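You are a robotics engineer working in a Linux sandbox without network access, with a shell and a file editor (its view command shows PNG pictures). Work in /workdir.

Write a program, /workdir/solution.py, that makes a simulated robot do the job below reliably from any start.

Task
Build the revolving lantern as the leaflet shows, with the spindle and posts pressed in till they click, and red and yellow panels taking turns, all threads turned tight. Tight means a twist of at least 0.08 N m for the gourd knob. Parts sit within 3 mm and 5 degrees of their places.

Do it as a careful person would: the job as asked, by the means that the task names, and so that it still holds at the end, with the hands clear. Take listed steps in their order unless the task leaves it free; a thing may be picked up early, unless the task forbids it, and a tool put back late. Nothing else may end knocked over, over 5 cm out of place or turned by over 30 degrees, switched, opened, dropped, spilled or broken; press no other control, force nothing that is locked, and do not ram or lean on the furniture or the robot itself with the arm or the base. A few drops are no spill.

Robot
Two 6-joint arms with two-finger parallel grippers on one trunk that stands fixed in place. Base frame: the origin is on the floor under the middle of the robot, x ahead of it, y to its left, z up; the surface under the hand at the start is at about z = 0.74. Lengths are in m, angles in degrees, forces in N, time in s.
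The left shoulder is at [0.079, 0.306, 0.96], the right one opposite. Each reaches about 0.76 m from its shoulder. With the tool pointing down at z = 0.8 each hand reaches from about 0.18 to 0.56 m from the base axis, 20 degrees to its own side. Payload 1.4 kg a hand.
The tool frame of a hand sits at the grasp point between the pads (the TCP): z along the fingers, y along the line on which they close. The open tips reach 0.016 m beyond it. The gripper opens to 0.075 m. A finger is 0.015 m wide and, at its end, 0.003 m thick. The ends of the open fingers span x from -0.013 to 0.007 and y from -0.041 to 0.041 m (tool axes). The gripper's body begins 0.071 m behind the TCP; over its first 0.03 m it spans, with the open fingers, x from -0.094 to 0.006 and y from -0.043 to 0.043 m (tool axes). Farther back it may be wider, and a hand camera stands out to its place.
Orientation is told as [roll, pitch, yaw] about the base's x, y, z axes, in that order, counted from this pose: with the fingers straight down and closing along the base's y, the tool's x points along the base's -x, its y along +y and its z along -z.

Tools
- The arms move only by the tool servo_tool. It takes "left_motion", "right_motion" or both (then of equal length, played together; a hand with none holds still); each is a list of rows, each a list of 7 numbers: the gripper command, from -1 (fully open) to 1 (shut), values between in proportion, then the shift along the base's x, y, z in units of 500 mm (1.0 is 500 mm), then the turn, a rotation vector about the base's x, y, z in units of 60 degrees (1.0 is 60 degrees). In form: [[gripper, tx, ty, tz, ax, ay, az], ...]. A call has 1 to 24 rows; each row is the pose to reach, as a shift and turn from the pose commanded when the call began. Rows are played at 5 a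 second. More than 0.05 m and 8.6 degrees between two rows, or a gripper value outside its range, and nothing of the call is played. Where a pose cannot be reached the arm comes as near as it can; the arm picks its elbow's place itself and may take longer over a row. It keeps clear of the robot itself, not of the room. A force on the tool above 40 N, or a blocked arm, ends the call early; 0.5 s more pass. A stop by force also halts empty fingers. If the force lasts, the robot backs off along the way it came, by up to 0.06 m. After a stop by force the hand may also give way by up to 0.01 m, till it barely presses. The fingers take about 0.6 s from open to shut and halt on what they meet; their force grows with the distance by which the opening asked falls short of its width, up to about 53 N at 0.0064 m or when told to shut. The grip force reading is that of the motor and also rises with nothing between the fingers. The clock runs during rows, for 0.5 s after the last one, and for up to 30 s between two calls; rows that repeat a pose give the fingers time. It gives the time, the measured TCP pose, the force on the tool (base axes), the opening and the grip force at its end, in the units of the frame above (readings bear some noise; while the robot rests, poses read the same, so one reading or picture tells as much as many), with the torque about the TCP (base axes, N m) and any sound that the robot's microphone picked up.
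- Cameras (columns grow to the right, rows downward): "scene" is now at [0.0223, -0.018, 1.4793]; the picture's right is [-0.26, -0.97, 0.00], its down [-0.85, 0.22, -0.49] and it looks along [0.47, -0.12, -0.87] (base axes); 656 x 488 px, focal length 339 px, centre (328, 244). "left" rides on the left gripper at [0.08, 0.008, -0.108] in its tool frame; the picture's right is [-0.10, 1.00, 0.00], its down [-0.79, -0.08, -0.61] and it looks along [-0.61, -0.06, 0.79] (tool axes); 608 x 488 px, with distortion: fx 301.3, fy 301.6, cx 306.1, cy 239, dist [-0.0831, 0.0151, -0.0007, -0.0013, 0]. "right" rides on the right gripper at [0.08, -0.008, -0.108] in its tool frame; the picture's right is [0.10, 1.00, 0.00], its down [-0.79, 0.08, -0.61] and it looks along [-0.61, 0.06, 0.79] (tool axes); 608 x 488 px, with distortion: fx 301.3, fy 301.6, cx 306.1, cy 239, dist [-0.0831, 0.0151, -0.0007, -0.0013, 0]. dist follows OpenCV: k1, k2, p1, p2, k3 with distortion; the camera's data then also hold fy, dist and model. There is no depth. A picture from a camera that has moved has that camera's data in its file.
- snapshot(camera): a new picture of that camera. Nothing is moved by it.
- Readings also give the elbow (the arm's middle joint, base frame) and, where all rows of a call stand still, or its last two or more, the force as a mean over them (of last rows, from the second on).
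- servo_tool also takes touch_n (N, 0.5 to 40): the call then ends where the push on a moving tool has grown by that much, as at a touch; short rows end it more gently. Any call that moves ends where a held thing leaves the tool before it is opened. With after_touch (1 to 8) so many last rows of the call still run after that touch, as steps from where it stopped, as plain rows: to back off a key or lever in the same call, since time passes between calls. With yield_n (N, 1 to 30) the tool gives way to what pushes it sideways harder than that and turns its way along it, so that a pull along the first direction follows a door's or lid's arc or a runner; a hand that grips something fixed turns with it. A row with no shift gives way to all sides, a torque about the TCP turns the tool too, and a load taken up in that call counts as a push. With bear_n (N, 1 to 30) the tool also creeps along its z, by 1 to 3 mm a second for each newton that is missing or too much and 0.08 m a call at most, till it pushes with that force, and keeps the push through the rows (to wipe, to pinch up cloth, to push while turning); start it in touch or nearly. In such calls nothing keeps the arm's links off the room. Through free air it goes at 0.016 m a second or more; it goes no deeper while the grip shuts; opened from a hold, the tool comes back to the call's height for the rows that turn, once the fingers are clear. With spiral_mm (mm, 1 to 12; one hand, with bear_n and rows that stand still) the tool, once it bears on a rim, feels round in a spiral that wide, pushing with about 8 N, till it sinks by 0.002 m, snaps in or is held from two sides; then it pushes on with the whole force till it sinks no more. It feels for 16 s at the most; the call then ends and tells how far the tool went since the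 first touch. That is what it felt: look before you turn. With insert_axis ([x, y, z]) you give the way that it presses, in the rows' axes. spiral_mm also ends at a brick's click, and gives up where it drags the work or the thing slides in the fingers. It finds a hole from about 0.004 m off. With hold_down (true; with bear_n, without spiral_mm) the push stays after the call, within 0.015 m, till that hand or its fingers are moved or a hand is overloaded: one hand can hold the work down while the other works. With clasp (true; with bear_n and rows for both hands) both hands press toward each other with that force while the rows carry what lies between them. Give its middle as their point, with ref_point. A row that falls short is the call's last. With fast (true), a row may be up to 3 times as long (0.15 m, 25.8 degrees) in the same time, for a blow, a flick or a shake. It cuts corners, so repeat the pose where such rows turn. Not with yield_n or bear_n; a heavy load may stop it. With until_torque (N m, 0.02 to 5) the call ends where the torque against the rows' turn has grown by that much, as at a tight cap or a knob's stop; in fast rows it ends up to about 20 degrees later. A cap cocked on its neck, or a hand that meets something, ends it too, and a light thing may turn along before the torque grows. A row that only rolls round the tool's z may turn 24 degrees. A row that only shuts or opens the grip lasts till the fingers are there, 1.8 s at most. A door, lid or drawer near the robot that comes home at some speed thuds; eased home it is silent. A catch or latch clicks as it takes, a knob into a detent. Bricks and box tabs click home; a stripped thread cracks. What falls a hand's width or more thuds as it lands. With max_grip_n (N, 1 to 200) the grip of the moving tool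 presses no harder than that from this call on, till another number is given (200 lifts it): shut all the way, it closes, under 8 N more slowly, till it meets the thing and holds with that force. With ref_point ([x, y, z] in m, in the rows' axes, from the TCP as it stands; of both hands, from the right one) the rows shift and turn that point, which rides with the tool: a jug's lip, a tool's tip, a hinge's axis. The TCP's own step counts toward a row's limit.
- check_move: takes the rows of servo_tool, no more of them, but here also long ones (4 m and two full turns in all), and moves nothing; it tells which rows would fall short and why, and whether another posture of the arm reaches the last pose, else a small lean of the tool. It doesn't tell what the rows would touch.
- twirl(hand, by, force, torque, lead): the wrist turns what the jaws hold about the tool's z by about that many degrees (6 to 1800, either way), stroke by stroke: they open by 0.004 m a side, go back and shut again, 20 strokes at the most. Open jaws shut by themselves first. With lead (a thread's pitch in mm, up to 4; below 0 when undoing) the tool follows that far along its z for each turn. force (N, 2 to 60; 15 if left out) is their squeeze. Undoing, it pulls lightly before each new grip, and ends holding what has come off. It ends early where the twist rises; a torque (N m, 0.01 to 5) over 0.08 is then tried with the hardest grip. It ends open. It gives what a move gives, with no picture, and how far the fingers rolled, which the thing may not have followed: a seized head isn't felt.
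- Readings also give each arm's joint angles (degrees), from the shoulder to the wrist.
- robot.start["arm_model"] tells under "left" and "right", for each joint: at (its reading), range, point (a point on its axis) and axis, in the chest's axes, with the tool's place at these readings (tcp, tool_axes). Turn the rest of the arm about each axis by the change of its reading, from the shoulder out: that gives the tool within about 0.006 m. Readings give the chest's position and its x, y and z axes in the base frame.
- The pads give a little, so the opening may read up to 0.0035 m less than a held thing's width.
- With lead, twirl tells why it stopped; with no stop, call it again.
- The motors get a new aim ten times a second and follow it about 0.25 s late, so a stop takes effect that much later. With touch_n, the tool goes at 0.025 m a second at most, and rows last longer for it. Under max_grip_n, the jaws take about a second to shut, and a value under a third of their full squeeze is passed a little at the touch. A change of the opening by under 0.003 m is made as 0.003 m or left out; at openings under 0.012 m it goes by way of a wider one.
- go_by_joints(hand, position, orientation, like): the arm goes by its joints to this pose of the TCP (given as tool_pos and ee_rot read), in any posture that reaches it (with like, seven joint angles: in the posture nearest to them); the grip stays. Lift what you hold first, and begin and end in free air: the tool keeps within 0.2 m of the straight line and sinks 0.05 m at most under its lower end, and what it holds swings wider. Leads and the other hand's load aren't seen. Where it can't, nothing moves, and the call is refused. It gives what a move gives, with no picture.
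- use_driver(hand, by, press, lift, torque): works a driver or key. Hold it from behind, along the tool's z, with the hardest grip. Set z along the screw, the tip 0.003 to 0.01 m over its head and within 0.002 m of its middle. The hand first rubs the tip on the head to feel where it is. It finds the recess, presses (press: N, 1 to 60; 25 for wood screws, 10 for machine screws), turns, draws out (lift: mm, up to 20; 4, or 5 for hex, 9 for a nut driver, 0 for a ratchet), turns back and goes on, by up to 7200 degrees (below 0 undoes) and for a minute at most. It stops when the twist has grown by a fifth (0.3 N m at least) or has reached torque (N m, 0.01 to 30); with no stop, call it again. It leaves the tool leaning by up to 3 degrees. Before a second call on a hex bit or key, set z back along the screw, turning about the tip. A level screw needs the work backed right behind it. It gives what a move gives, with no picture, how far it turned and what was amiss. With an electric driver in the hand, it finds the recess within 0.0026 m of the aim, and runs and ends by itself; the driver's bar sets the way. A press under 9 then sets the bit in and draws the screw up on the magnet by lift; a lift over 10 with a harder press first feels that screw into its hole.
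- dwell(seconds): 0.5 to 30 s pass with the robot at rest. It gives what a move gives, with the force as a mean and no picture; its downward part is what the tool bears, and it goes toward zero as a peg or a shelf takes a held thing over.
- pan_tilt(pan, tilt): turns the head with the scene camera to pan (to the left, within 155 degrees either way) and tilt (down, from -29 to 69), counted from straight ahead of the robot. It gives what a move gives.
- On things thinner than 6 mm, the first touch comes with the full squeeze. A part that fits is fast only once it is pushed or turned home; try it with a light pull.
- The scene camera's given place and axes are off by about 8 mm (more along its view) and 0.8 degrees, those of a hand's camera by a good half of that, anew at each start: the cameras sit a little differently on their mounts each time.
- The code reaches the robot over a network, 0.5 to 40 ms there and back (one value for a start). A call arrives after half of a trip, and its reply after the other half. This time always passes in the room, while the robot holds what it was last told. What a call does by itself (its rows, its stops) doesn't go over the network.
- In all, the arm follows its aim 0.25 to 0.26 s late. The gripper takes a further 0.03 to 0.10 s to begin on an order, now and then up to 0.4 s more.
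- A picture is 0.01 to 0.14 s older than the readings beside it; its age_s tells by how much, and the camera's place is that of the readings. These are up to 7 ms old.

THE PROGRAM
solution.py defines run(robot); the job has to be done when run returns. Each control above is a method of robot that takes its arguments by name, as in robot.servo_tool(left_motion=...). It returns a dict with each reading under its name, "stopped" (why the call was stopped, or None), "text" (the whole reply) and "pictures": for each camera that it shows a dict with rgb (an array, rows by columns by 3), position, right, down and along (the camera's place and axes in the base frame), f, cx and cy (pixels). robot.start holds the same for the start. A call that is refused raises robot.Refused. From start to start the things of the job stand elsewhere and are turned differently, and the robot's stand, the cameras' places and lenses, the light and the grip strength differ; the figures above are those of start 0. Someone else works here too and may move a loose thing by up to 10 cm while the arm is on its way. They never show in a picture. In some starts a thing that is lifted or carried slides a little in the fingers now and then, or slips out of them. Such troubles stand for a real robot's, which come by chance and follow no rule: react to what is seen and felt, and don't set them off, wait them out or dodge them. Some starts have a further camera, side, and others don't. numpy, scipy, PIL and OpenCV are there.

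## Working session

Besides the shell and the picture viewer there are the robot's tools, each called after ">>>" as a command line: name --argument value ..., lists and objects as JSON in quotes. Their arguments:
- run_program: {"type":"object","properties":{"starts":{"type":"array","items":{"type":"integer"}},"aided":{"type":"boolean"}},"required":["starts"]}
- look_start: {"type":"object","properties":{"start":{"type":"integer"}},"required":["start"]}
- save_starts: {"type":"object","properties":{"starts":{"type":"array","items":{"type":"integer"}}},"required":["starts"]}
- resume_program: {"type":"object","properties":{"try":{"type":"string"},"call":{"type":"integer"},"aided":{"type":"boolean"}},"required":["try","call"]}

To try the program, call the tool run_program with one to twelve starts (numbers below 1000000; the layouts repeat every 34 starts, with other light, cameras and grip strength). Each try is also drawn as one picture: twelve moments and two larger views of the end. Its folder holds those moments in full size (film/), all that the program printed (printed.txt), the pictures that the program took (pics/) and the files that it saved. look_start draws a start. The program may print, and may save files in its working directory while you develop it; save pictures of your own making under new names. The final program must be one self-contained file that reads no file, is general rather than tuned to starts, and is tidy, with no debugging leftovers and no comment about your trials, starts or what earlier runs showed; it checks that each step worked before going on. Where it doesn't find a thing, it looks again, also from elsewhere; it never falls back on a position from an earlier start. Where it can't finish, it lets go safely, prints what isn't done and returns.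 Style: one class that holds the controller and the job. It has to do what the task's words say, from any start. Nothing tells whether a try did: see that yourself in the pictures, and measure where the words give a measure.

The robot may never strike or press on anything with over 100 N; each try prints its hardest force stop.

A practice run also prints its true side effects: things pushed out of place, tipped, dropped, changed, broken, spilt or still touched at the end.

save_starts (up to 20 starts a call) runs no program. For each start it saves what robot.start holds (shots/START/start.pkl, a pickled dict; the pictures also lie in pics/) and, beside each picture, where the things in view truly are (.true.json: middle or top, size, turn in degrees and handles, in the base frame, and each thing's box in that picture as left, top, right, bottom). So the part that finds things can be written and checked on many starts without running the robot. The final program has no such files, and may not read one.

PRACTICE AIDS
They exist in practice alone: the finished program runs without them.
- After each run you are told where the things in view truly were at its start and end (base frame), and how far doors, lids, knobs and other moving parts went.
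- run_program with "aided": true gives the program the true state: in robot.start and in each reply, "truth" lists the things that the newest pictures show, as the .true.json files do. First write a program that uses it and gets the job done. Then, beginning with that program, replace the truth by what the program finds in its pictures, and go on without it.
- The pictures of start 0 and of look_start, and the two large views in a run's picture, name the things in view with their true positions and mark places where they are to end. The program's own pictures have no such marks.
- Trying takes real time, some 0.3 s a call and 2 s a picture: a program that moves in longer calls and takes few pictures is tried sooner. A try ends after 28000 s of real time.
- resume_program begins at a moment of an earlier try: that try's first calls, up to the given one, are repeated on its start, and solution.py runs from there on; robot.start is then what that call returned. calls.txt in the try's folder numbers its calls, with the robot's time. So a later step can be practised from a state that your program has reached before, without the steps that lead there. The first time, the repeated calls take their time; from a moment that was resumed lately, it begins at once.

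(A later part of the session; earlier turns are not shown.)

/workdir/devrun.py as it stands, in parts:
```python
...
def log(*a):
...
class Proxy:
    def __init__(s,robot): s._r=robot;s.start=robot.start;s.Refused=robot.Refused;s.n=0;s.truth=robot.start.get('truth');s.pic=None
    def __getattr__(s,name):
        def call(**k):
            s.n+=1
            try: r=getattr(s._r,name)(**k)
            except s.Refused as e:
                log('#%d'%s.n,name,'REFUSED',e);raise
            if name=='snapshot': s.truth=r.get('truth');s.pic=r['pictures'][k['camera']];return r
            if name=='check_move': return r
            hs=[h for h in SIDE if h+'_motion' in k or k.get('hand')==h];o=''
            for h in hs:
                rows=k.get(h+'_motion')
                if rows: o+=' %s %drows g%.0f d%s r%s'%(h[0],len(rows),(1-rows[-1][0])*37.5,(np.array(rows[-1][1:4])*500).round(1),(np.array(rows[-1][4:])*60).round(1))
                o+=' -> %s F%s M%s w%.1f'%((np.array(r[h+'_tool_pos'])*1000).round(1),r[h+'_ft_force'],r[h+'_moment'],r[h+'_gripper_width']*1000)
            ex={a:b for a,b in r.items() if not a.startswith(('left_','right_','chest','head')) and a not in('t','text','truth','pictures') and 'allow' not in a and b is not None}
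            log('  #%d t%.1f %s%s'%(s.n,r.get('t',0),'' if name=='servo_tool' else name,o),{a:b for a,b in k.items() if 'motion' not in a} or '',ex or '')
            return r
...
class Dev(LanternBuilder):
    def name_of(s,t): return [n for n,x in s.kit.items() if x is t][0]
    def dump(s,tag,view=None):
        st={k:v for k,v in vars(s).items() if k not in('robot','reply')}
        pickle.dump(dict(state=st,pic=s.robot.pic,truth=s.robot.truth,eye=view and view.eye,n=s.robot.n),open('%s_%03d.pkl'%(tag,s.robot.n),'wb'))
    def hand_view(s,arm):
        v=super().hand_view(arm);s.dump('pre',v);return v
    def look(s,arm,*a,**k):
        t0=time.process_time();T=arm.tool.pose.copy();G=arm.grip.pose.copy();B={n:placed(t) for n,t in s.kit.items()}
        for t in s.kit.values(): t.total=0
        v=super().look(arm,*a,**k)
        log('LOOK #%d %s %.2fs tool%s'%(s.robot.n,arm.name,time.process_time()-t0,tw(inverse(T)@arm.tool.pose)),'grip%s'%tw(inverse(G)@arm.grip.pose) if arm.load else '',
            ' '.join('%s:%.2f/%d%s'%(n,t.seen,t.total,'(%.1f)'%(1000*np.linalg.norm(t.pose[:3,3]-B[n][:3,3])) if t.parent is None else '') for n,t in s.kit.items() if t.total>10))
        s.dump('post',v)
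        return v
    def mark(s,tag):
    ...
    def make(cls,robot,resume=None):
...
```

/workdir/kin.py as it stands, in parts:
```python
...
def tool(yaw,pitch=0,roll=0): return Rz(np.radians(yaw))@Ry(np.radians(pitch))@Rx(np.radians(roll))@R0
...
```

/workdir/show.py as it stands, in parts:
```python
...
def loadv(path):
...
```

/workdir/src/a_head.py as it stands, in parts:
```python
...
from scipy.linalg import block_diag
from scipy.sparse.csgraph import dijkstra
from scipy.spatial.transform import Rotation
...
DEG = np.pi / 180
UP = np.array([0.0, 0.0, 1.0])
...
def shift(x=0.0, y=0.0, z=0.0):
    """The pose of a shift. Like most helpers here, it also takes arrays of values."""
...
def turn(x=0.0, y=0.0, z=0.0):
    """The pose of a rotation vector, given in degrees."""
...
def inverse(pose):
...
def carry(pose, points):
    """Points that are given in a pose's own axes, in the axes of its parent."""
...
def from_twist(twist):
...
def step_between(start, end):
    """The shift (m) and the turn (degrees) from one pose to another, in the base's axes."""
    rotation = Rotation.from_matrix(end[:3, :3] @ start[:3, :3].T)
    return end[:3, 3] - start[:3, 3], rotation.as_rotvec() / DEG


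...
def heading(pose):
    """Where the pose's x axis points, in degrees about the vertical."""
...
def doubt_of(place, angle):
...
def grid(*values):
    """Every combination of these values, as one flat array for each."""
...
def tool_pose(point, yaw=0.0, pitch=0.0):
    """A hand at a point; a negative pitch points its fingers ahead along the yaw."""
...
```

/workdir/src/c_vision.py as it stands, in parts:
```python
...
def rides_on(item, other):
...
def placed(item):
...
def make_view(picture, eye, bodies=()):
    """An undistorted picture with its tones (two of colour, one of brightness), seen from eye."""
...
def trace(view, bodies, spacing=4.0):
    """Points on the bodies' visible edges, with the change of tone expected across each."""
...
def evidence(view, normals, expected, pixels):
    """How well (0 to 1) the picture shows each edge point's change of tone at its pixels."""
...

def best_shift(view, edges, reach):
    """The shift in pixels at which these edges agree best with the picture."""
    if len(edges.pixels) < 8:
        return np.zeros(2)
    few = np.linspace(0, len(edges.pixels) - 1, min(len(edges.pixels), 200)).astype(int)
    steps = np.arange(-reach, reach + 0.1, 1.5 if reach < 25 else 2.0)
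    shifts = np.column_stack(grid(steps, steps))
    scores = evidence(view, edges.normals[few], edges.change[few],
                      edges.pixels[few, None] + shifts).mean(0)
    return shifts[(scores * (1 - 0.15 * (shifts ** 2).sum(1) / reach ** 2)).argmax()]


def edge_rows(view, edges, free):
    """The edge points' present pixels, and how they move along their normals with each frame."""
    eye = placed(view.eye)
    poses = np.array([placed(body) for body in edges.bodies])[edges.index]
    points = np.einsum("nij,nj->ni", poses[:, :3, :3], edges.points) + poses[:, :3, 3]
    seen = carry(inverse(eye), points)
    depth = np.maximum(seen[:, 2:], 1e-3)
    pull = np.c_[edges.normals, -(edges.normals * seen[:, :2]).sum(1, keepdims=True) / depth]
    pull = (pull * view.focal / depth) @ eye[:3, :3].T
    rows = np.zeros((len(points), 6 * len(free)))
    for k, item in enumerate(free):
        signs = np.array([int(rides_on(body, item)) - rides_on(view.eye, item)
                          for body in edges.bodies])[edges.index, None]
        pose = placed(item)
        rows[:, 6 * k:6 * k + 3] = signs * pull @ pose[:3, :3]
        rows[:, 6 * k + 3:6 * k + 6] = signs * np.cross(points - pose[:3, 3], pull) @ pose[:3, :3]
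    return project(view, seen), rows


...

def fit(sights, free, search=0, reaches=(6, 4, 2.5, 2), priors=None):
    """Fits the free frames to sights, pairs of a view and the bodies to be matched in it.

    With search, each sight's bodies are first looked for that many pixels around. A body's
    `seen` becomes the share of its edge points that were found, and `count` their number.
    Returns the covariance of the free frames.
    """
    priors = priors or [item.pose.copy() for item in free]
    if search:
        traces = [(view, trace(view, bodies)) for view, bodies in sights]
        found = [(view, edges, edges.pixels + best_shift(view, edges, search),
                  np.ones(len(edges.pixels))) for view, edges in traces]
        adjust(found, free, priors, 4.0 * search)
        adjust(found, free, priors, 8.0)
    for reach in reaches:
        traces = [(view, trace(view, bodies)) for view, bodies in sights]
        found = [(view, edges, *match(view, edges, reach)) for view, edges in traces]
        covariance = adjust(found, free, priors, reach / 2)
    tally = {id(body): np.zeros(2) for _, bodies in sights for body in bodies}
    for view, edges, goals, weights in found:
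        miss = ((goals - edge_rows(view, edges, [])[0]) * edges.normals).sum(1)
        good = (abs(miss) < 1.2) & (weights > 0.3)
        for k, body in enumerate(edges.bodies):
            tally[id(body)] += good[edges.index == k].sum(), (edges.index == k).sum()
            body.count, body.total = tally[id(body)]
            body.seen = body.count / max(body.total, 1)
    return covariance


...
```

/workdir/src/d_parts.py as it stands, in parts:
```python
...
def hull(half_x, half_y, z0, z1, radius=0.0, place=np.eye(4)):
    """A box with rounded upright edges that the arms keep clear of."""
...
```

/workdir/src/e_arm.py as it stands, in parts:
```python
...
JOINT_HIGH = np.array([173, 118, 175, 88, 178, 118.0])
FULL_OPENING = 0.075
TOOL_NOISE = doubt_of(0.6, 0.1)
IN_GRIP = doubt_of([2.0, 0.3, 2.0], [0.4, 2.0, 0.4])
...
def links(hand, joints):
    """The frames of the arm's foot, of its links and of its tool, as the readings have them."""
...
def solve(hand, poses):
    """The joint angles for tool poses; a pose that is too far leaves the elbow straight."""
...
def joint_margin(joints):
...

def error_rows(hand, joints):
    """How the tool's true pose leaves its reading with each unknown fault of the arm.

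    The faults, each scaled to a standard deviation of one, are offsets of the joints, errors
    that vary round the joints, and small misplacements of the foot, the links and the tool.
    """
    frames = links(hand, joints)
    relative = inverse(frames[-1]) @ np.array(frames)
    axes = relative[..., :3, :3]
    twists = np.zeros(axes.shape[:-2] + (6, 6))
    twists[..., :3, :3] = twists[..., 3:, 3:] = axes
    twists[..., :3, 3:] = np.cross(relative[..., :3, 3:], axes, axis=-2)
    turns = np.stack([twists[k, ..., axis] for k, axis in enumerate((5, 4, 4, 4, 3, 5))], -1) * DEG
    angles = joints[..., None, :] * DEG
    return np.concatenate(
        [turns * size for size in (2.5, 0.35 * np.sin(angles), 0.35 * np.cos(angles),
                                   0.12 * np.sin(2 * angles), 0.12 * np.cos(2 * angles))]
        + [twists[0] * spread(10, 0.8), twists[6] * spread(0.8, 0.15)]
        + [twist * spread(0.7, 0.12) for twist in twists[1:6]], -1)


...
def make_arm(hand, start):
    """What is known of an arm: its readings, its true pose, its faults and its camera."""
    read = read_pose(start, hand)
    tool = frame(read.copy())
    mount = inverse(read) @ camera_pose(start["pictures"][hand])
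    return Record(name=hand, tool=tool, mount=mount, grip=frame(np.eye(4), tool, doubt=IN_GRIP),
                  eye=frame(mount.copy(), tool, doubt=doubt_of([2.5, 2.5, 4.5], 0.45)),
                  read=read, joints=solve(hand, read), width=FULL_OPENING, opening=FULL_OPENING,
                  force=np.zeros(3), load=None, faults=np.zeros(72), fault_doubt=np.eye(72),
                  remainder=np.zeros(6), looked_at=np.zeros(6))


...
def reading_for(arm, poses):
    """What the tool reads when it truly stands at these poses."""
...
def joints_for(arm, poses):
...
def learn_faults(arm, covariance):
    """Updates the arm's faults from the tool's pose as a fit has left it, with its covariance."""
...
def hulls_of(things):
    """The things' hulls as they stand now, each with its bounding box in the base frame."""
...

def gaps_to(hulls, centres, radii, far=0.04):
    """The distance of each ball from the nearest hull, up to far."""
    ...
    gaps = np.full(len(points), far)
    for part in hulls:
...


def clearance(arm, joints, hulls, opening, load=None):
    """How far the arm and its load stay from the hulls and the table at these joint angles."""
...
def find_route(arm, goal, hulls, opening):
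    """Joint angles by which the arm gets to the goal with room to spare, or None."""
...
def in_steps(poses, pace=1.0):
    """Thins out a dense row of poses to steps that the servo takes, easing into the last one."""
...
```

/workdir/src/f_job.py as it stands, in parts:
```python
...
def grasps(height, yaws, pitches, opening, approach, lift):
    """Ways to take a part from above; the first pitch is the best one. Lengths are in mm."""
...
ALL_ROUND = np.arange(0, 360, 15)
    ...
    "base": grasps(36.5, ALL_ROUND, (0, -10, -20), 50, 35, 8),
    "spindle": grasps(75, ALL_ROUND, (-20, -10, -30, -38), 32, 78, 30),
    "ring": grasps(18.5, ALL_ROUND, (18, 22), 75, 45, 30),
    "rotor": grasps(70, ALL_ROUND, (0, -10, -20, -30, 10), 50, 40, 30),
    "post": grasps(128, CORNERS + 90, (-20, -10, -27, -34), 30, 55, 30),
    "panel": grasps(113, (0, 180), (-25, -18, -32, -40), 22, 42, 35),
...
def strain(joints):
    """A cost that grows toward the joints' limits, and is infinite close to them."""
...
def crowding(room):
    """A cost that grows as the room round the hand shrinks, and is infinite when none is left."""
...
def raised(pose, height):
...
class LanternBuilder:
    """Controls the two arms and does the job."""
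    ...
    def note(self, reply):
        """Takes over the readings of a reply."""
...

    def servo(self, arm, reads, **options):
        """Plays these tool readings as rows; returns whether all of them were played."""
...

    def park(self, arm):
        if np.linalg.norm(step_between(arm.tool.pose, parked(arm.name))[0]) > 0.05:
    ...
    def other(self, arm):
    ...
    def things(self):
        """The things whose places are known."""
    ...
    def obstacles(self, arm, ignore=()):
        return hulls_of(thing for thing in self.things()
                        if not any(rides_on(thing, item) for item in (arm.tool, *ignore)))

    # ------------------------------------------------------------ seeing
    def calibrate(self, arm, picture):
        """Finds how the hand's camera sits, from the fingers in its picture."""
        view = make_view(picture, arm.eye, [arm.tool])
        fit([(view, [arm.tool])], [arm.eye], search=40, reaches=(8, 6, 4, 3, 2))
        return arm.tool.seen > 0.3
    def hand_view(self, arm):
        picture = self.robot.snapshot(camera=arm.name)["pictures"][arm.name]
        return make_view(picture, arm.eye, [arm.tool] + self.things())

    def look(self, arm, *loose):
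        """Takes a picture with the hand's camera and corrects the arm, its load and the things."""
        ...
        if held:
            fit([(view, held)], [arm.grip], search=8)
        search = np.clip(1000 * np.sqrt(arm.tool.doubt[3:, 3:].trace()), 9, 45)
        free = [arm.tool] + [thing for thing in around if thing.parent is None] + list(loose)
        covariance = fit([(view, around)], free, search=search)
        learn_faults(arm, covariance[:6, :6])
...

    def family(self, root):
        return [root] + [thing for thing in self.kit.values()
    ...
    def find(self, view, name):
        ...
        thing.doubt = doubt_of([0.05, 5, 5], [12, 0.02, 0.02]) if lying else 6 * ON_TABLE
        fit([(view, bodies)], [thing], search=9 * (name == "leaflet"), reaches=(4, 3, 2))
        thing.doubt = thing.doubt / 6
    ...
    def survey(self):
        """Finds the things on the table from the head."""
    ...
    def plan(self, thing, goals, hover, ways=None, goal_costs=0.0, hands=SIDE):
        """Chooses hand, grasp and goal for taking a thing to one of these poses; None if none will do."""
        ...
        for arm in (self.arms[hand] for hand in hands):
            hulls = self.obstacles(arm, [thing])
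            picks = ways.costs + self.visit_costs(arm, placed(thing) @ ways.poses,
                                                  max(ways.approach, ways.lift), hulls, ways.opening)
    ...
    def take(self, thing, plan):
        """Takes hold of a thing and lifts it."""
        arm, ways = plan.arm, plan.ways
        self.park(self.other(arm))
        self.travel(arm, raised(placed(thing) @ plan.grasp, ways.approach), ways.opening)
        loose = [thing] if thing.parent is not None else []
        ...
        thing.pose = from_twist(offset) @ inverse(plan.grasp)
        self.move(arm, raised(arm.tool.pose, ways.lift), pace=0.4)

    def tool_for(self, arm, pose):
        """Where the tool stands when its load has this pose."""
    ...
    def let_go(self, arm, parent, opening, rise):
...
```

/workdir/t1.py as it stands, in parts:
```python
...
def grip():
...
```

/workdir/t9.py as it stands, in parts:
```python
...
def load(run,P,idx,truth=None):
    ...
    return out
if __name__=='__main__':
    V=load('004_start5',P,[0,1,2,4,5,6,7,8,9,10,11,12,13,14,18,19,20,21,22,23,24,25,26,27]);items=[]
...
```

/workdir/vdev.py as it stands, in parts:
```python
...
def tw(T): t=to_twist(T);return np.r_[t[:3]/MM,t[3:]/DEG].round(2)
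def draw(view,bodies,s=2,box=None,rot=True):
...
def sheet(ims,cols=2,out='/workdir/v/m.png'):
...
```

View /workdir/v/m.png

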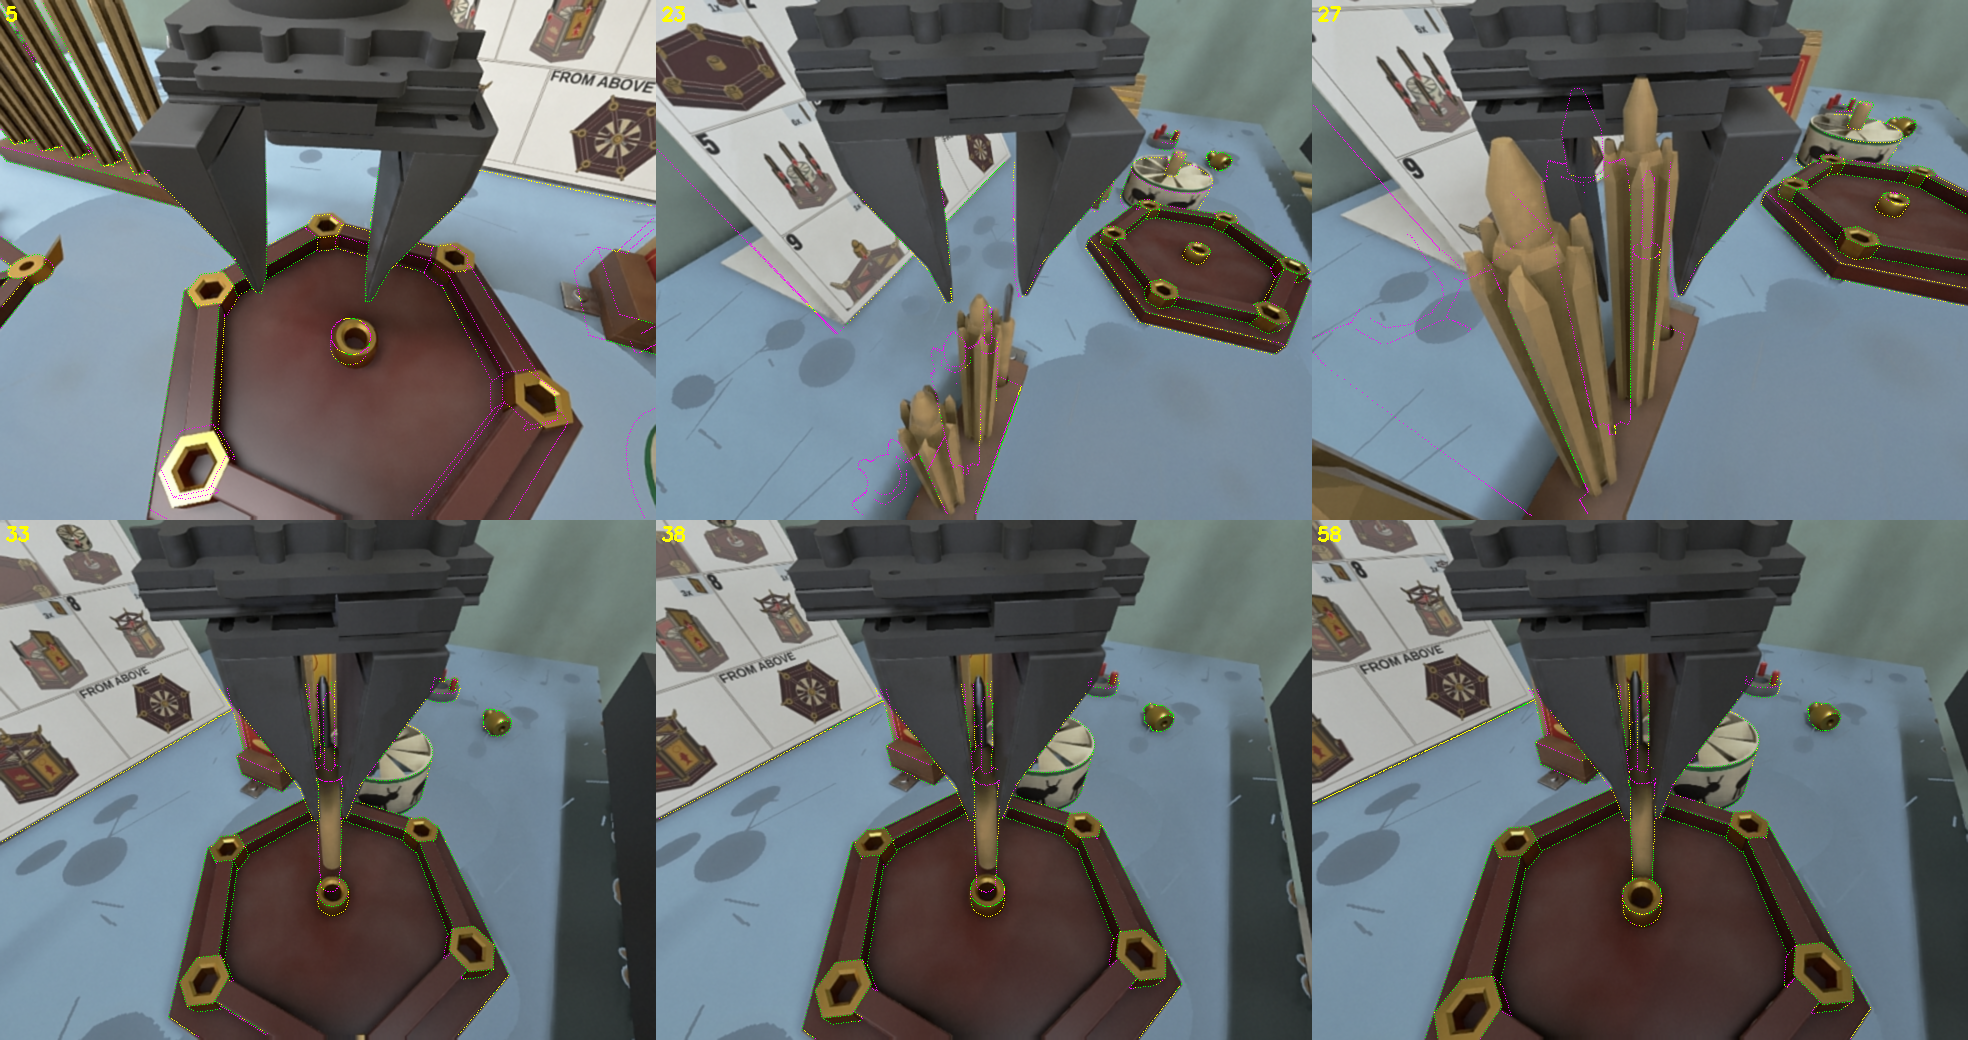

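```bash
cd /workdir; python - <<'E'
s=open('src/c_vision.py').read()
a=s.index("def best_shift");b=s.index("def edge_rows")
s=s[:a]+s[b:]
a=s.index("def fit(");b=s.index("    for reach in reaches:")
s=s[:a]+'''def patches(edges, size=8, most=48):
    """Sets of neighbouring edge points, shared out so that small bodies have their say."""
    generator = np.random.default_rng(0)
    labels = np.unique(np.c_[edges.index, edges.pixels // 48], axis=0, return_inverse=True)[1].ravel()
    groups = [np.flatnonzero(labels == label) for label in np.unique(labels)]
    groups = np.array([group[np.linspace(0, len(group) - 1, size).astype(int)]
                       for group in groups if len(group) >= 5], int).reshape(-1, size)
    owners = edges.index[groups[:, 0]]
    ranks = generator.random(len(groups)) * np.sqrt(np.bincount(owners)[owners])
    return groups[np.argsort(ranks)[:most]]


def rough_fit(view, bodies, free):
    """Searches all that the frames' doubts allow for the poses that best explain the picture."""
    edges = trace(view, bodies)
    groups = patches(edges)
    if not len(groups):
        return
    root = np.linalg.cholesky(block_diag(*[item.doubt for item in free]))
    moves = np.stack([edge_rows(view, Record(**{**vars(edges), "normals": edges.normals * 0 + axis}),
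                                free)[1][groups].mean(1) @ root for axis in np.eye(2)], 1)
    modes = np.linalg.svd(moves.reshape(-1, len(root)), full_matrices=False)[2][:10]
    moves = moves @ modes.T
    half = int(np.clip(1.5 * np.percentile(np.linalg.norm(moves, axis=2), 85), 4, 32))
    steps, members = 2.0 * np.arange(-half, half + 1), groups.ravel()
    maps = evidence(view, edges.normals[members], edges.change[members],
                    edges.pixels[members, None] + np.column_stack(grid(steps, steps)))
    maps = maps.reshape(*groups.shape, len(steps), len(steps)).mean(1) ** 2
    maps = sum(share * maximum_filter(maps, (1, width, width))
               for share, width in ((0.35, 1), (0.35, 3), (0.2, 5), (0.1, 11)))
    maps = np.pad(maps, ((0, 0), (1, 1), (1, 1)))

    def merit(guesses):
        cells = np.rint(moves @ guesses.T / 2).clip(-half - 1, half + 1).astype(int) + half + 1
        support = maps[np.arange(len(groups))[:, None], cells[:, 0], cells[:, 1]]
        return support.mean(0) - 0.004 * (guesses ** 2).sum(1)

    generator = np.random.default_rng(0)
    guesses = generator.normal(size=(5000, len(modes))) * generator.uniform(0.3, 1.4, (5000, 1))
    guesses = guesses[np.argsort(-merit(guesses))[:250]]
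    merits = merit(guesses)
    for k in range(70):
        trials = guesses + generator.uniform(0, 0.6, (250, 1)) * (
            generator.permutation(guesses) - generator.permutation(guesses))
        scores = merit(trials)
        better = scores > merits
        guesses[better], merits[better] = trials[better], scores[better]
        if k % 10 == 9:
            kept = np.tile(np.argsort(-merits)[:125], 2)
            guesses, merits = guesses[kept], merits[kept]
    for item, twist in zip(free, (root @ modes.T @ guesses[merits.argmax()]).reshape(-1, 6)):
        item.pose = item.pose @ from_twist(twist)


def fit(sights, free, search=False, reaches=(5, 4, 2.5, 2)):
    """Fits the free frames to sights, pairs of a view and the bodies to be matched in it.

    With search, a rough fit comes first. A body's `seen` becomes the share of its edge points
    that were found, and `count` their number. Returns the covariance of the free frames.
    """
    priors = [item.pose.copy() for item in free]
    if search:
        rough_fit(*sights[0], free)
'''+s[b:]
open('src/c_vision.py','w').write(s)
s=open('src/a_head.py').read()
s=s.replace("from scipy.sparse","from scipy.ndimage import maximum_filter\nfrom scipy.sparse")
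open('src/a_head.py','w').write(s)
s=open('src/f_job.py').read()
s=s.replace("search=40, reaches=(8, 6, 4, 3, 2)","search=True").replace("search=8)","search=True)").replace("search=9 * (name == \"leaflet\")","search=name == \"leaflet\"")
s=s.replace("        search = np.clip(1000 * np.sqrt(arm.tool.doubt[3:, 3:].trace()), 9, 45)\n","").replace("search=search","search=True")
open('src/f_job.py','w').write(s)
E
cat > t18.py <<'E'
from show import *
ims=[]
for n,h in ((5,'right'),(23,'left'),(33,'left')):
    b,v,d=loadv('runs/007_start5/pre_%03d.pkl'%n);a=b.arms[h];b.hand_view=lambda arm:v;T=a.tool.pose.copy();t0=time.time()
    if n==33: a.grip.doubt=doubt_of([6,.4,6],[.5,6,.5]);a.tool.doubt=doubt_of(6,1)
    b.look(a);print(n,time.time()-t0,tw(inverse(T)@a.tool.pose),tw(a.grip.pose),{k:round(t.seen,2) for k,t in b.kit.items() if getattr(t,'total',0)>10})
    ims.append(draw(v,v.bodies,1))
sheet(ims,3)
class R: pass
o=[]
for s in range(34):
    r=R();r.start=pickle.load(open(f'shots/{s}/start.pkl','rb'));b=LanternBuilder(r)
    for h,a in b.arms.items(): b.calibrate(a,r.start['pictures'][h]);o.append(a.tool.seen)
print(np.round(sorted(o),2))
E
python t18.py
```

```text
5 0.4342372417449951 [-9.78 21.93  3.15  0.26 -2.64 -0.31] [0. 0. 0. 0. 0. 0.] {'base': np.float64(0.82), 'crown': np.float64(0.92), 'rotor': np.float64(0.36), 'post rack': np.float64(0.75), 'panel rack': np.float64(0.72), 'panel 1': np.float64(0.61), 'post 2': np.float64(0.88), 'post 3': np.float64(0.87), 'post 4': np.float64(0.81), 'post 5': np.float64(0.7), 'post 6': np.float64(0.72)}
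23 0.2988409996032715 [19.2  15.97  4.16  1.64  2.48  0.01] [0. 0. 0. 0. 0. 0.] {'base': np.float64(0.87), 'rotor': np.float64(0.86), 'post rack': np.float64(0.74), 'ring': np.float64(0.77), 'knob': np.float64(0.97), 'spindle': np.float64(0.79), 'post 1': np.float64(0.6), 'post 2': np.float64(0.54)}
33 0.21550965309143066 [10.08  0.76  2.15 -0.63  0.52  0.12] [-3.39  0.22 -0.36  0.3   8.88 -0.06] {'base': np.float64(0.88), 'rotor': np.float64(0.96), 'panel rack': np.float64(0.57), 'ring': np.float64(0.63), 'knob': np.float64(0.95), 'spindle': np.float64(0.38), 'panel 1': np.float64(0.41), 'panel 2': np.float64(0.08)}
[0.42 0.43 0.44 0.48 0.5  0.52 0.52 0.56 0.57 0.58 0.59 0.59 0.59 0.61 0.62 0.62 0.63 0.64 0.64 0.64 0.65 0.66 0.66 0.67 0.67 0.68 0.68 0.68 0.68 0.68 0.68 0.68 0.69
 0.69 0.7  0.7  0.71 0.71 0.71 0.71 0.71 0.71 0.72 0.72 0.72 0.72 0.73 0.74 0.74 0.74 0.75 0.75 0.75 0.75 0.76 0.76 0.76 0.76 0.77 0.77 0.77 0.78 0.79 0.79 0.84 0.85
 0.87 0.88]
```

View /workdir/v/m.png

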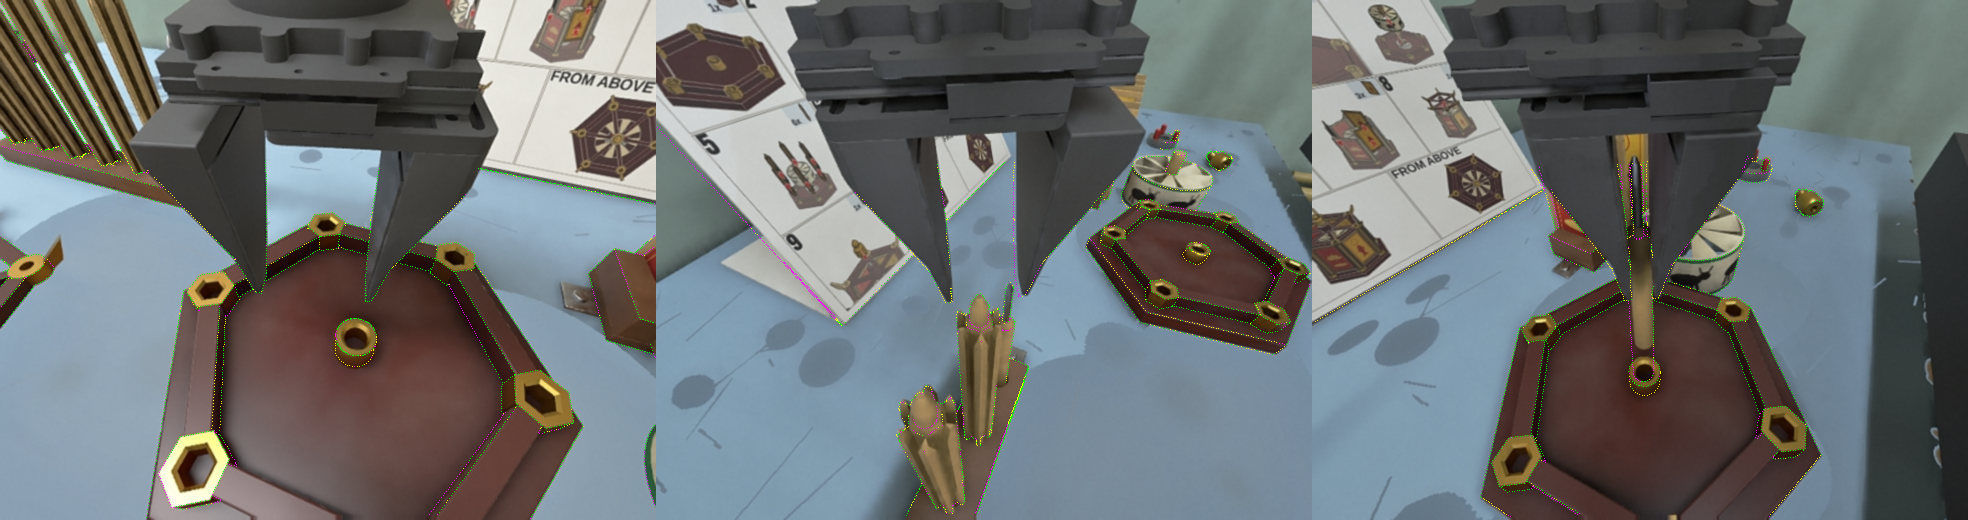

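```bash
cd /workdir; python - <<'E'
s=open('src/e_arm.py').read()
s=s.replace('''FULL_OPENING = 0.075
''','''JOINT_STIFFNESS = np.array([80, 80, 80, 10, 10, 10.0])
FULL_OPENING = 0.075
''')
s=s.replace('''def error_rows(''','''def pushing(hand, read, force):
    """The pose to command so that the soft arm, held back at this reading, gives this force."""
    joints = solve(hand, read)
    levers = (links(hand, joints + 0.01 * np.eye(6))[-1][:, :3, 3] - read[:3, 3]) / (0.01 * DEG)
    return links(hand, joints + levers @ force / JOINT_STIFFNESS / DEG)[-1]


def error_rows(''')
s=s.replace("read=read, joints","read=read, command=read, sag=np.zeros((2, 3)), joints")
s=s.replace('''def gaps_to(''','''def arm_hulls(arm, joints):
    """Coarse hulls round an arm, for the other one to keep clear of."""
    frames = links(arm.name, joints)
    spots = [(frames[2], (0, 0, -0.13), 60), (frames[2], (0, 0, 0), 65), (frames[3], (-0.16, 0, 0), 60),
             (frames[3], (-0.08, 0, 0), 60), (frames[3], (0, 0, 0), 60), (frames[4], (0.025, 0, 0), 70),
             (frames[6], (-0.04, 0, -0.1), 70), (frames[6], (-0.02, 0, -0.03), 62),
             (frames[6], (0.08, 0, -0.125), 50)]
    return hulls_of(Record(parent=None, pose=shift(*carry(pose, point)), hulls=[hull(0, 0, -size, size, size)])
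                    for pose, point, size in spots)


def gaps_to(''')
open('src/e_arm.py','w').write(s)

s=open('src/a_head.py').read()
s=s.replace('''    return end[:3, 3] - start[:3, 3], rotation.as_rotvec() / DEG
''','''    return np.array([end[:3, 3] - start[:3, 3], rotation.as_rotvec() / DEG])


def stepped(pose, step):
    return shift(*(pose[:3, 3] + step[0])) @ turn(*step[1]) @ shift(*-pose[:3, 3]) @ pose
''')
open('src/a_head.py','w').write(s)

s=open('src/f_job.py').read()
a=s.index("    def servo(");b=s.index("    def park(")
s=s[:a]+'''    def servo(self, arm, commands, **options):
        """Plays these commanded poses as rows; returns whether all of them were played."""
        jaws = 1 - 2 * arm.opening / FULL_OPENING
        for first in range(0, len(commands), 24):
            steps = [step_between(arm.command, pose) for pose in commands[first:first + 24]]
            rows = [[jaws, *(offset / 0.5), *(rotation / 60)] for offset, rotation in steps]
            reply = self.note(self.robot.servo_tool(
                **{arm.name + "_motion": np.array(rows).tolist()}, **options))
            if reply["stopped"] or any("out of reach" in key for key in reply):
                arm.command, arm.sag = arm.read, np.zeros((2, 3))
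                return False
            arm.command = commands[first + len(rows) - 1]
        return True

    def move(self, arm, *poses, pace=1.0, rest=0, touching=False, **options):
        """Moves the tool in straight lines through true poses, then rests for some rows.

        Unless something may be touching, what the arm stays behind is taken as its sag.
        """
        commands = [arm.command]
        for pose in poses:
            commands += in_steps(np.array([commands[-1], stepped(reading_for(arm, pose), arm.sag)]), pace)
        done = self.servo(arm, commands[1:] + commands[-1:] * rest, **options)
        if not touching:
            arm.sag += 0.8 * (step_between(arm.read, arm.command) - arm.sag)
        return done

    def travel(self, arm, pose, opening=None, ignore=()):
        """Takes the tool to a pose by a way that keeps clear of everything known."""
        goal = joints_for(arm, pose)
        widest = max(arm.width, opening or 0)
        route = find_route(arm, goal, self.obstacles(arm, ignore), widest)
        if route is None or joint_margin(goal) < 0:
            raise RuntimeError(f"the {arm.name} hand finds no free way")
        if opening is not None:
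            arm.opening = opening
        commands = [arm.command]
        for start, end in zip(route, route[1:]):
            reads = links(arm.name, np.linspace(start, end, 24)[1:])[-1]
            commands += in_steps(np.array(commands[-1:] + [stepped(read, arm.sag) for read in reads]))
        if not self.servo(arm, commands[1:] + commands[-1:]):
            raise RuntimeError(f"the {arm.name} hand was stopped on its way")
        arm.sag += 0.5 * (step_between(arm.read, arm.command) - arm.sag)

    def settle(self, arm, pose, point=(0, 0, 0), tolerance=0.0005, tries=4):
        """Corrects the tool till a point that rides with it stands over its place."""
        for _ in range(tries):
            miss = carry(pose, point) - carry(arm.tool.pose, point)
            if np.hypot(*miss[:2]) < tolerance and abs(miss[2]) < 0.002:
                break
            self.move(arm, pose)

    def set_jaws(self, arm, opening, **options):
        arm.opening = opening
        self.servo(arm, [arm.command], **options)

'''+s[b:]
s=s.replace('''        return hulls_of(thing for thing in self.things()
                        if not any(rides_on(thing, item) for item in (arm.tool, *ignore)))
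''','''        other = self.other(arm)
        return arm_hulls(other, other.joints) + hulls_of(
            thing for thing in self.things()
            if not any(rides_on(thing, item) for item in (arm.tool, *ignore)))
''')
a=s.index("    def look(");b=s.index("    def family(")
s=s[:a]+'''    def look(self, arm, *loose, watched=False):
        """Takes a picture with the hand's camera and corrects the arm, its load and the things.

        When watched, the other hand's picture of the same moment is fitted along with it.
        """
        arms = [arm, self.other(arm)] if watched else [arm]
        views = [self.hand_view(each) for each in arms]
        held = [thing for thing in self.things() if rides_on(thing, arm.grip)]
        around = [thing for thing in self.things()
                  if not rides_on(thing, arm.grip) and thing.kind not in ("trunk", "leaflet")]
        movable = [thing for thing in around if thing.parent is None] + list(loose)
        gripped = [arm.grip] if held else []
        free = [each.tool for each in arms] + movable + gripped
        priors = [item.pose.copy() for item in free]
        rough_fit(views[0], around, [arm.tool] + movable)
        if watched:
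            rough_fit(views[1], around, [arms[1].tool])
        if held:
            rough_fit(views[-1], held, gripped)
        covariance = fit([(view, around + held) for view in views], free, priors)
        for k, each in enumerate(arms):
            learn_faults(each, covariance[6 * k:6 * k + 6, 6 * k:6 * k + 6])
        return views

    def viewpoint(self, arm, target, hulls, distances, pitches, across=None):
        """A free tool pose from which the hand's camera sees a point, best across a heading."""
        uniform = np.random.default_rng(0).uniform
        yaw, distance = uniform(-180, 180, 2500), uniform(*distances, 2500)
        poses = tool_pose((0, 0, 0), yaw, uniform(*pitches, 2500))
        sights = np.einsum("nij,nj->ni", poses[:, :3, :3],
                           np.c_[uniform(-0.5, -0.25, 2500), uniform(-0.35, 0.35, 2500), np.ones(2500)])
        sights /= np.linalg.norm(sights, axis=1, keepdims=True)
        eyes = target - distance[:, None] * sights
        poses[:, :3, 3] = eyes - poses[:, :3, :3] @ arm.eye.pose[:3, 3]
        costs = strain(solve(arm.name, poses)) + 10 * distance
        if across is not None:
            costs += 4 * (sights @ turn(z=across)[:3, 0]) ** 2 + 4 * sights[:, 2] ** 2
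        best = np.argsort(costs)[:200]
        joints = joints_for(arm, poses[best])
        lines = np.linspace(eyes[best], target - 0.03 * sights[best], 30, axis=1)
        costs = (costs[best] + strain(joints) + crowding(clearance(arm, joints, hulls, FULL_OPENING) - 0.024)
                 + 3 * (gaps_to(hulls, lines, 0).min(1) < 0))
        return poses[best[costs.argmin()]] if np.isfinite(costs.min()) else None

    def watch(self, arm, pose):
        """Brings the other hand to where it sees from the side what this one will do at a pose."""
        watcher = self.other(arm)
        hulls = hulls_of(self.things())
        for rise in (0, 0.1):
            hulls += arm_hulls(arm, joints_for(arm, raised(pose, rise)))
        target = placed(self.kit["base"])[:3, 3] + 0.1 * UP
        spot = self.viewpoint(watcher, target, hulls, (0.28, 0.48), (-45, 0), heading(pose))
        self.travel(watcher, spot, FULL_OPENING)

'''+s[b:]
s=s.replace("fit([(view, [arm.tool])], [arm.eye], search=True)","fit([(view, [arm.tool])], [arm.eye], search=True)")
s=s.replace('''        self.park(self.other(arm))
        self.travel(arm, raised(placed''','''        self.travel(arm, raised(placed''')
s=s.replace('''        self.move(arm, raised(arm.tool.pose, ways.lift), pace=0.4)''','''        self.move(arm, raised(arm.tool.pose, ways.lift), pace=0.4, rest=1)''')
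s=s.replace('''            hulls = self.obstacles(arm, [thing])
''','''            hulls = hulls_of(item for item in self.things() if not rides_on(item, thing))
''')
s=s.replace('''"spindle": grasps(75, ALL_ROUND,''','''"spindle": grasps(75, (-30, -15, 0, 15, 30),''').replace("CORNERS + 90,","CORNERS,")
open('src/f_job.py','w').write(s)
s=open('src/c_vision.py').read()
s=s.replace("def fit(sights, free, search=False,","def fit(sights, free, priors=None, search=False,").replace("    priors = [item.pose.copy() for item in free]\n    if search","    priors = priors or [item.pose.copy() for item in free]\n    if search")
open('src/c_vision.py','w').write(s)

s=open('devrun.py').read()
s=s.replace('''        pickle.dump(dict(state=st,pic=s.robot.pic,truth=s.robot.truth,eye=view and view.eye,n=s.robot.n),open('%s_%03d.pkl'%(tag,s.robot.n),'wb'))''',
'''        views=view if isinstance(view,list) else [view] if view else []
        pickle.dump(dict(state=st,pics=s.robot.pics[-len(views):] if views else [],truth=s.robot.truth,eyes=[v.eye for v in views],n=s.robot.n),open('%s_%03d.pkl'%(tag,s.robot.n),'wb'))''')
s=s.replace("s.pic=None","s.pics=[]").replace("s.pic=r['pictures'][k['camera']]","s.pics=s.pics[-1:]+[r['pictures'][k['camera']]]")
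s=s.replace('''    def hand_view(s,arm):
        v=super().hand_view(arm);s.dump('pre',v);return v
''','')
s=s.replace('''        v=super().look(arm,*a,**k)
''','''        pre=pickle.dumps({k:v for k,v in vars(s).items() if k not in('robot','reply')});v=super().look(arm,*a,**k)
        pickle.dump(dict(state=pre,hand=arm.name,loose=[s.name_of(t) for t in a],k=k),open('pre_%03d.pkl'%s.robot.n,'wb'))
''')
open('devrun.py','w').write(s)
E
cat > show.py <<'E'
from vdev import *
def rundir(r): return glob.glob('/workdir/runs/%s*'%r)[0]
def loadv(run,n,tag='post'):
    d=pickle.load(open('%s/%s_%03d.pkl'%(rundir(run),tag,n),'rb'));b=LanternBuilder.__new__(LanternBuilder);vars(b).update(d['state'])
    return b,[make_view(p,e,[a.tool for a in b.arms.values()]+b.things()) for p,e in zip(d['pics'],d['eyes'])],d
def replay(run,n):
    d=pickle.load(open('%s/post_%03d.pkl'%(rundir(run),n),'rb'));p=pickle.load(open('%s/pre_%03d.pkl'%(rundir(run),n),'rb'))
    b=LanternBuilder.__new__(LanternBuilder);vars(b).update(pickle.loads(p['state']));pics=list(d['pics'])
    b.robot=Record(snapshot=lambda camera:{'pictures':{camera:pics.pop(0)}});a=b.arms[p['hand']]
    return b,a,lambda:b.look(a,*[b.kit[n] for n in p['loose']],**p['k'])
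if __name__=='__main__':
    ims=[];opt=dict(s=1,box=None,cols=3,raw=0,tag='post',only=None,at=None,m=25);opt.update(eval('dict(%s)'%(sys.argv[3] if len(sys.argv)>3 else '')))
    for n in eval(sys.argv[2]):
        b,vs,d=loadv(sys.argv[1],n,opt['tag'])
        for k,v in enumerate(vs):
            if opt['only'] not in(None,k): continue
            box=opt['box'] if not opt['at'] else around(v,b.kit[opt['at']],opt['m'])
            im=draw(v,[] if opt['raw'] else v.bodies,opt['s'],box,v.eye.parent is not None);cv2.putText(im,str(n),(5,20),0,.6,(255,255,0),2);ims.append(im)
    sheet(ims,opt['cols'])
E
sed -i 's/return make_view(picture, arm.eye, \[arm.tool\] + self.things())/return make_view(picture, arm.eye, [each.tool for each in self.arms.values()] + self.things())/' src/f_job.py
cat > solution.py <<'E'
exec(open('/workdir/devrun.py').read())
@guarded
def run(robot):
    b=Dev.make(robot);K=b.kit
    v=b.survey();b.dump('post',v);b.mark('survey')
    base=K['base']
    sp=K['spindle'];seats=shift(z=.019)@turn(z=ALL_ROUND)
    p=b.plan(sp,base.pose@seats,.03);log(p.cost,p.arm.name,tw(p.grasp));a=p.arm;seat=seats[p.goal]
    b.watch(a,base.pose@seat@p.grasp);b.look(b.other(a))
    b.travel(a,b.viewpoint(a,placed(sp)[:3,3]+.05*UP,b.obstacles(a),(.28,.4),(-25,0)));b.look(a)
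    b.take(sp,p);b.mark('spindle taken')
    b.travel(a,b.tool_for(a,raised(base.pose@seat,.035)));b.look(a,watched=True)
    foot=(a.grip.pose@sp.pose)[:3,3]
    b.settle(a,b.tool_for(a,raised(base.pose@seat,.019)),foot);b.look(a,watched=True)
    b.settle(a,b.tool_for(a,raised(base.pose@seat,.017)),foot);b.mark('spindle hover')
    rel=lambda:log('rel',tw(inverse(base.pose@seat)@placed(sp)))
    for h in (.011,.006,.0):
        b.move(a,b.tool_for(a,raised(base.pose@seat,h)),touching=True);rel()
    goal=reading_for(a,b.tool_for(a,base.pose@seat))
    for F in range(3,31,3):
        goal[2,3]=a.read[2,3]
        b.servo(a,in_steps(np.array([a.command,stepped(pushing(a.name,goal,-F*UP),a.sag)]),.5));rel()
        log('DATA',list(solve(a.name,a.command)),list(a.joints),b.reply['left_ft_force'],b.reply['left_moment'])
        if 'click' in b.reply['text'] or b.reply['stopped']: break
    log(b.reply['text'][-500:]);b.look(a,watched=True);rel()
    b.move(a,a.tool.pose,pace=.5,touching=True);rel()
    b.let_go(a,base,.032,.08);b.look(a,sp,watched=True);rel();b.mark('spindle')
E
```

```text
(no output)
```

>>> run_program --starts '[5]' --aided true

```text
start 5: the program ran to its end; ended at 4 s after 3 calls; force stops 0; side effects: none; picture: runs/008_start5/film.png
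truly, at the start (base frame, m): lantern base middle [0.36, -0.05, 0.756], turned -90.0 degrees; candle ring middle [0.35, -0.508, 0.756], turned 12.0 degrees; paper rotor middle [0.349, -0.254, 0.778], turned 176.0 degrees; red lantern panel middle [0.46, -0.222, 0.81], turned 0.0 degrees; yellow lantern panel middle [0.46, -0.306, 0.81], turned 0.0 degrees; red lantern panel middle [0.46, -0.26, 0.81], turned 0.0 degrees; yellow lantern panel middle [0.46, -0.348, 0.81], turned 0.0 degrees; red lantern panel middle [0.46, -0.386, 0.81], turned 0.0 degrees; yellow lantern panel middle [0.46, -0.428, 0.81], turned 0.0 degrees; lantern crown middle [0.275, 0.251, 0.762], turned -101.0 degrees; lantern spindle middle [0.465, 0.11, 0.806], turned -90.0 degrees; grooved post middle [0.465, 0.35, 0.824], turned -90.0 degrees; grooved post middle [0.465, 0.31, 0.824], turned -90.0 degrees; grooved post middle [0.465, 0.27, 0.824], turned -90.0 degrees; grooved post middle [0.465, 0.23, 0.824], turned -90.0 degrees; grooved post middle [0.465, 0.19, 0.824], turned -90.0 degrees
truly, at the end (base frame, m): lantern base middle [0.36, -0.05, 0.756], turned -90.0 degrees; candle ring middle [0.35, -0.508, 0.756], turned 12.0 degrees; paper rotor middle [0.349, -0.254, 0.778], turned 176.0 degrees; red lantern panel middle [0.46, -0.222, 0.81], turned 0.0 degrees; yellow lantern panel middle [0.46, -0.306, 0.81], turned 0.0 degrees; red lantern panel middle [0.46, -0.26, 0.81], turned 0.0 degrees; yellow lantern panel middle [0.46, -0.348, 0.81], turned 0.0 degrees; red lantern panel middle [0.46, -0.386, 0.81], turned 0.0 degrees; yellow lantern panel middle [0.46, -0.428, 0.81], turned 0.0 degrees; lantern crown middle [0.275, 0.251, 0.762], turned -101.0 degrees; lantern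 spindle middle [0.465, 0.11, 0.806], turned -90.0 degrees; grooved post middle [0.465, 0.35, 0.824], turned -90.0 degrees; grooved post middle [0.465, 0.31, 0.824], turned -90.0 degrees; grooved post middle [0.465, 0.27, 0.824], turned -90.0 degrees; grooved post middle [0.465, 0.23, 0.824], turned -90.0 degrees; grooved post middle [0.465, 0.19, 0.824], turned -90.0 degrees
Traceback (most recent call last):
  File "<string>", line 52, in run
  File "solution.py", line 8, in run
    p=b.plan(sp,base.pose@seats,.03);log(p.cost,p.arm.name,tw(p.grasp));a=p.arm;seat=seats[p.goal]
                                         ^^^^^^
AttributeError: 'NoneType' object has no attribute 'cost'
```

```bash
cd /workdir; grep -v DATA runs/008_start5/log.txt | cut -c1-240
```

```text
  #1 t2.1  l 7rows g75 d[-83.2  97.4  -1.5] r[ 3.  -9.7 44.8] -> [198.4 530.3 998.6] F[-1.7, -2.7, -3.1] M[0.04, -0.05, 0.04] w75.2  
  #2 t4.0  r 7rows g75 d[-35.7 -39.2   4. ] r[ -3.1  -9.9 -44.6] -> [ 200.8 -530.   998.8] F[-3.2, 2.7, -1.7] M[0.01, -0.08, 0.03] w75.2  
=== MARK survey call 3 t 4.0
Traceback (most recent call last):
  File "<string>", line 52, in run
  File "solution.py", line 8, in run
    p=b.plan(sp,base.pose@seats,.03);log(p.cost,p.arm.name,tw(p.grasp));a=p.arm;seat=seats[p.goal]
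                                         ^^^^^^
AttributeError: 'NoneType' object has no attribute 'cost'
```

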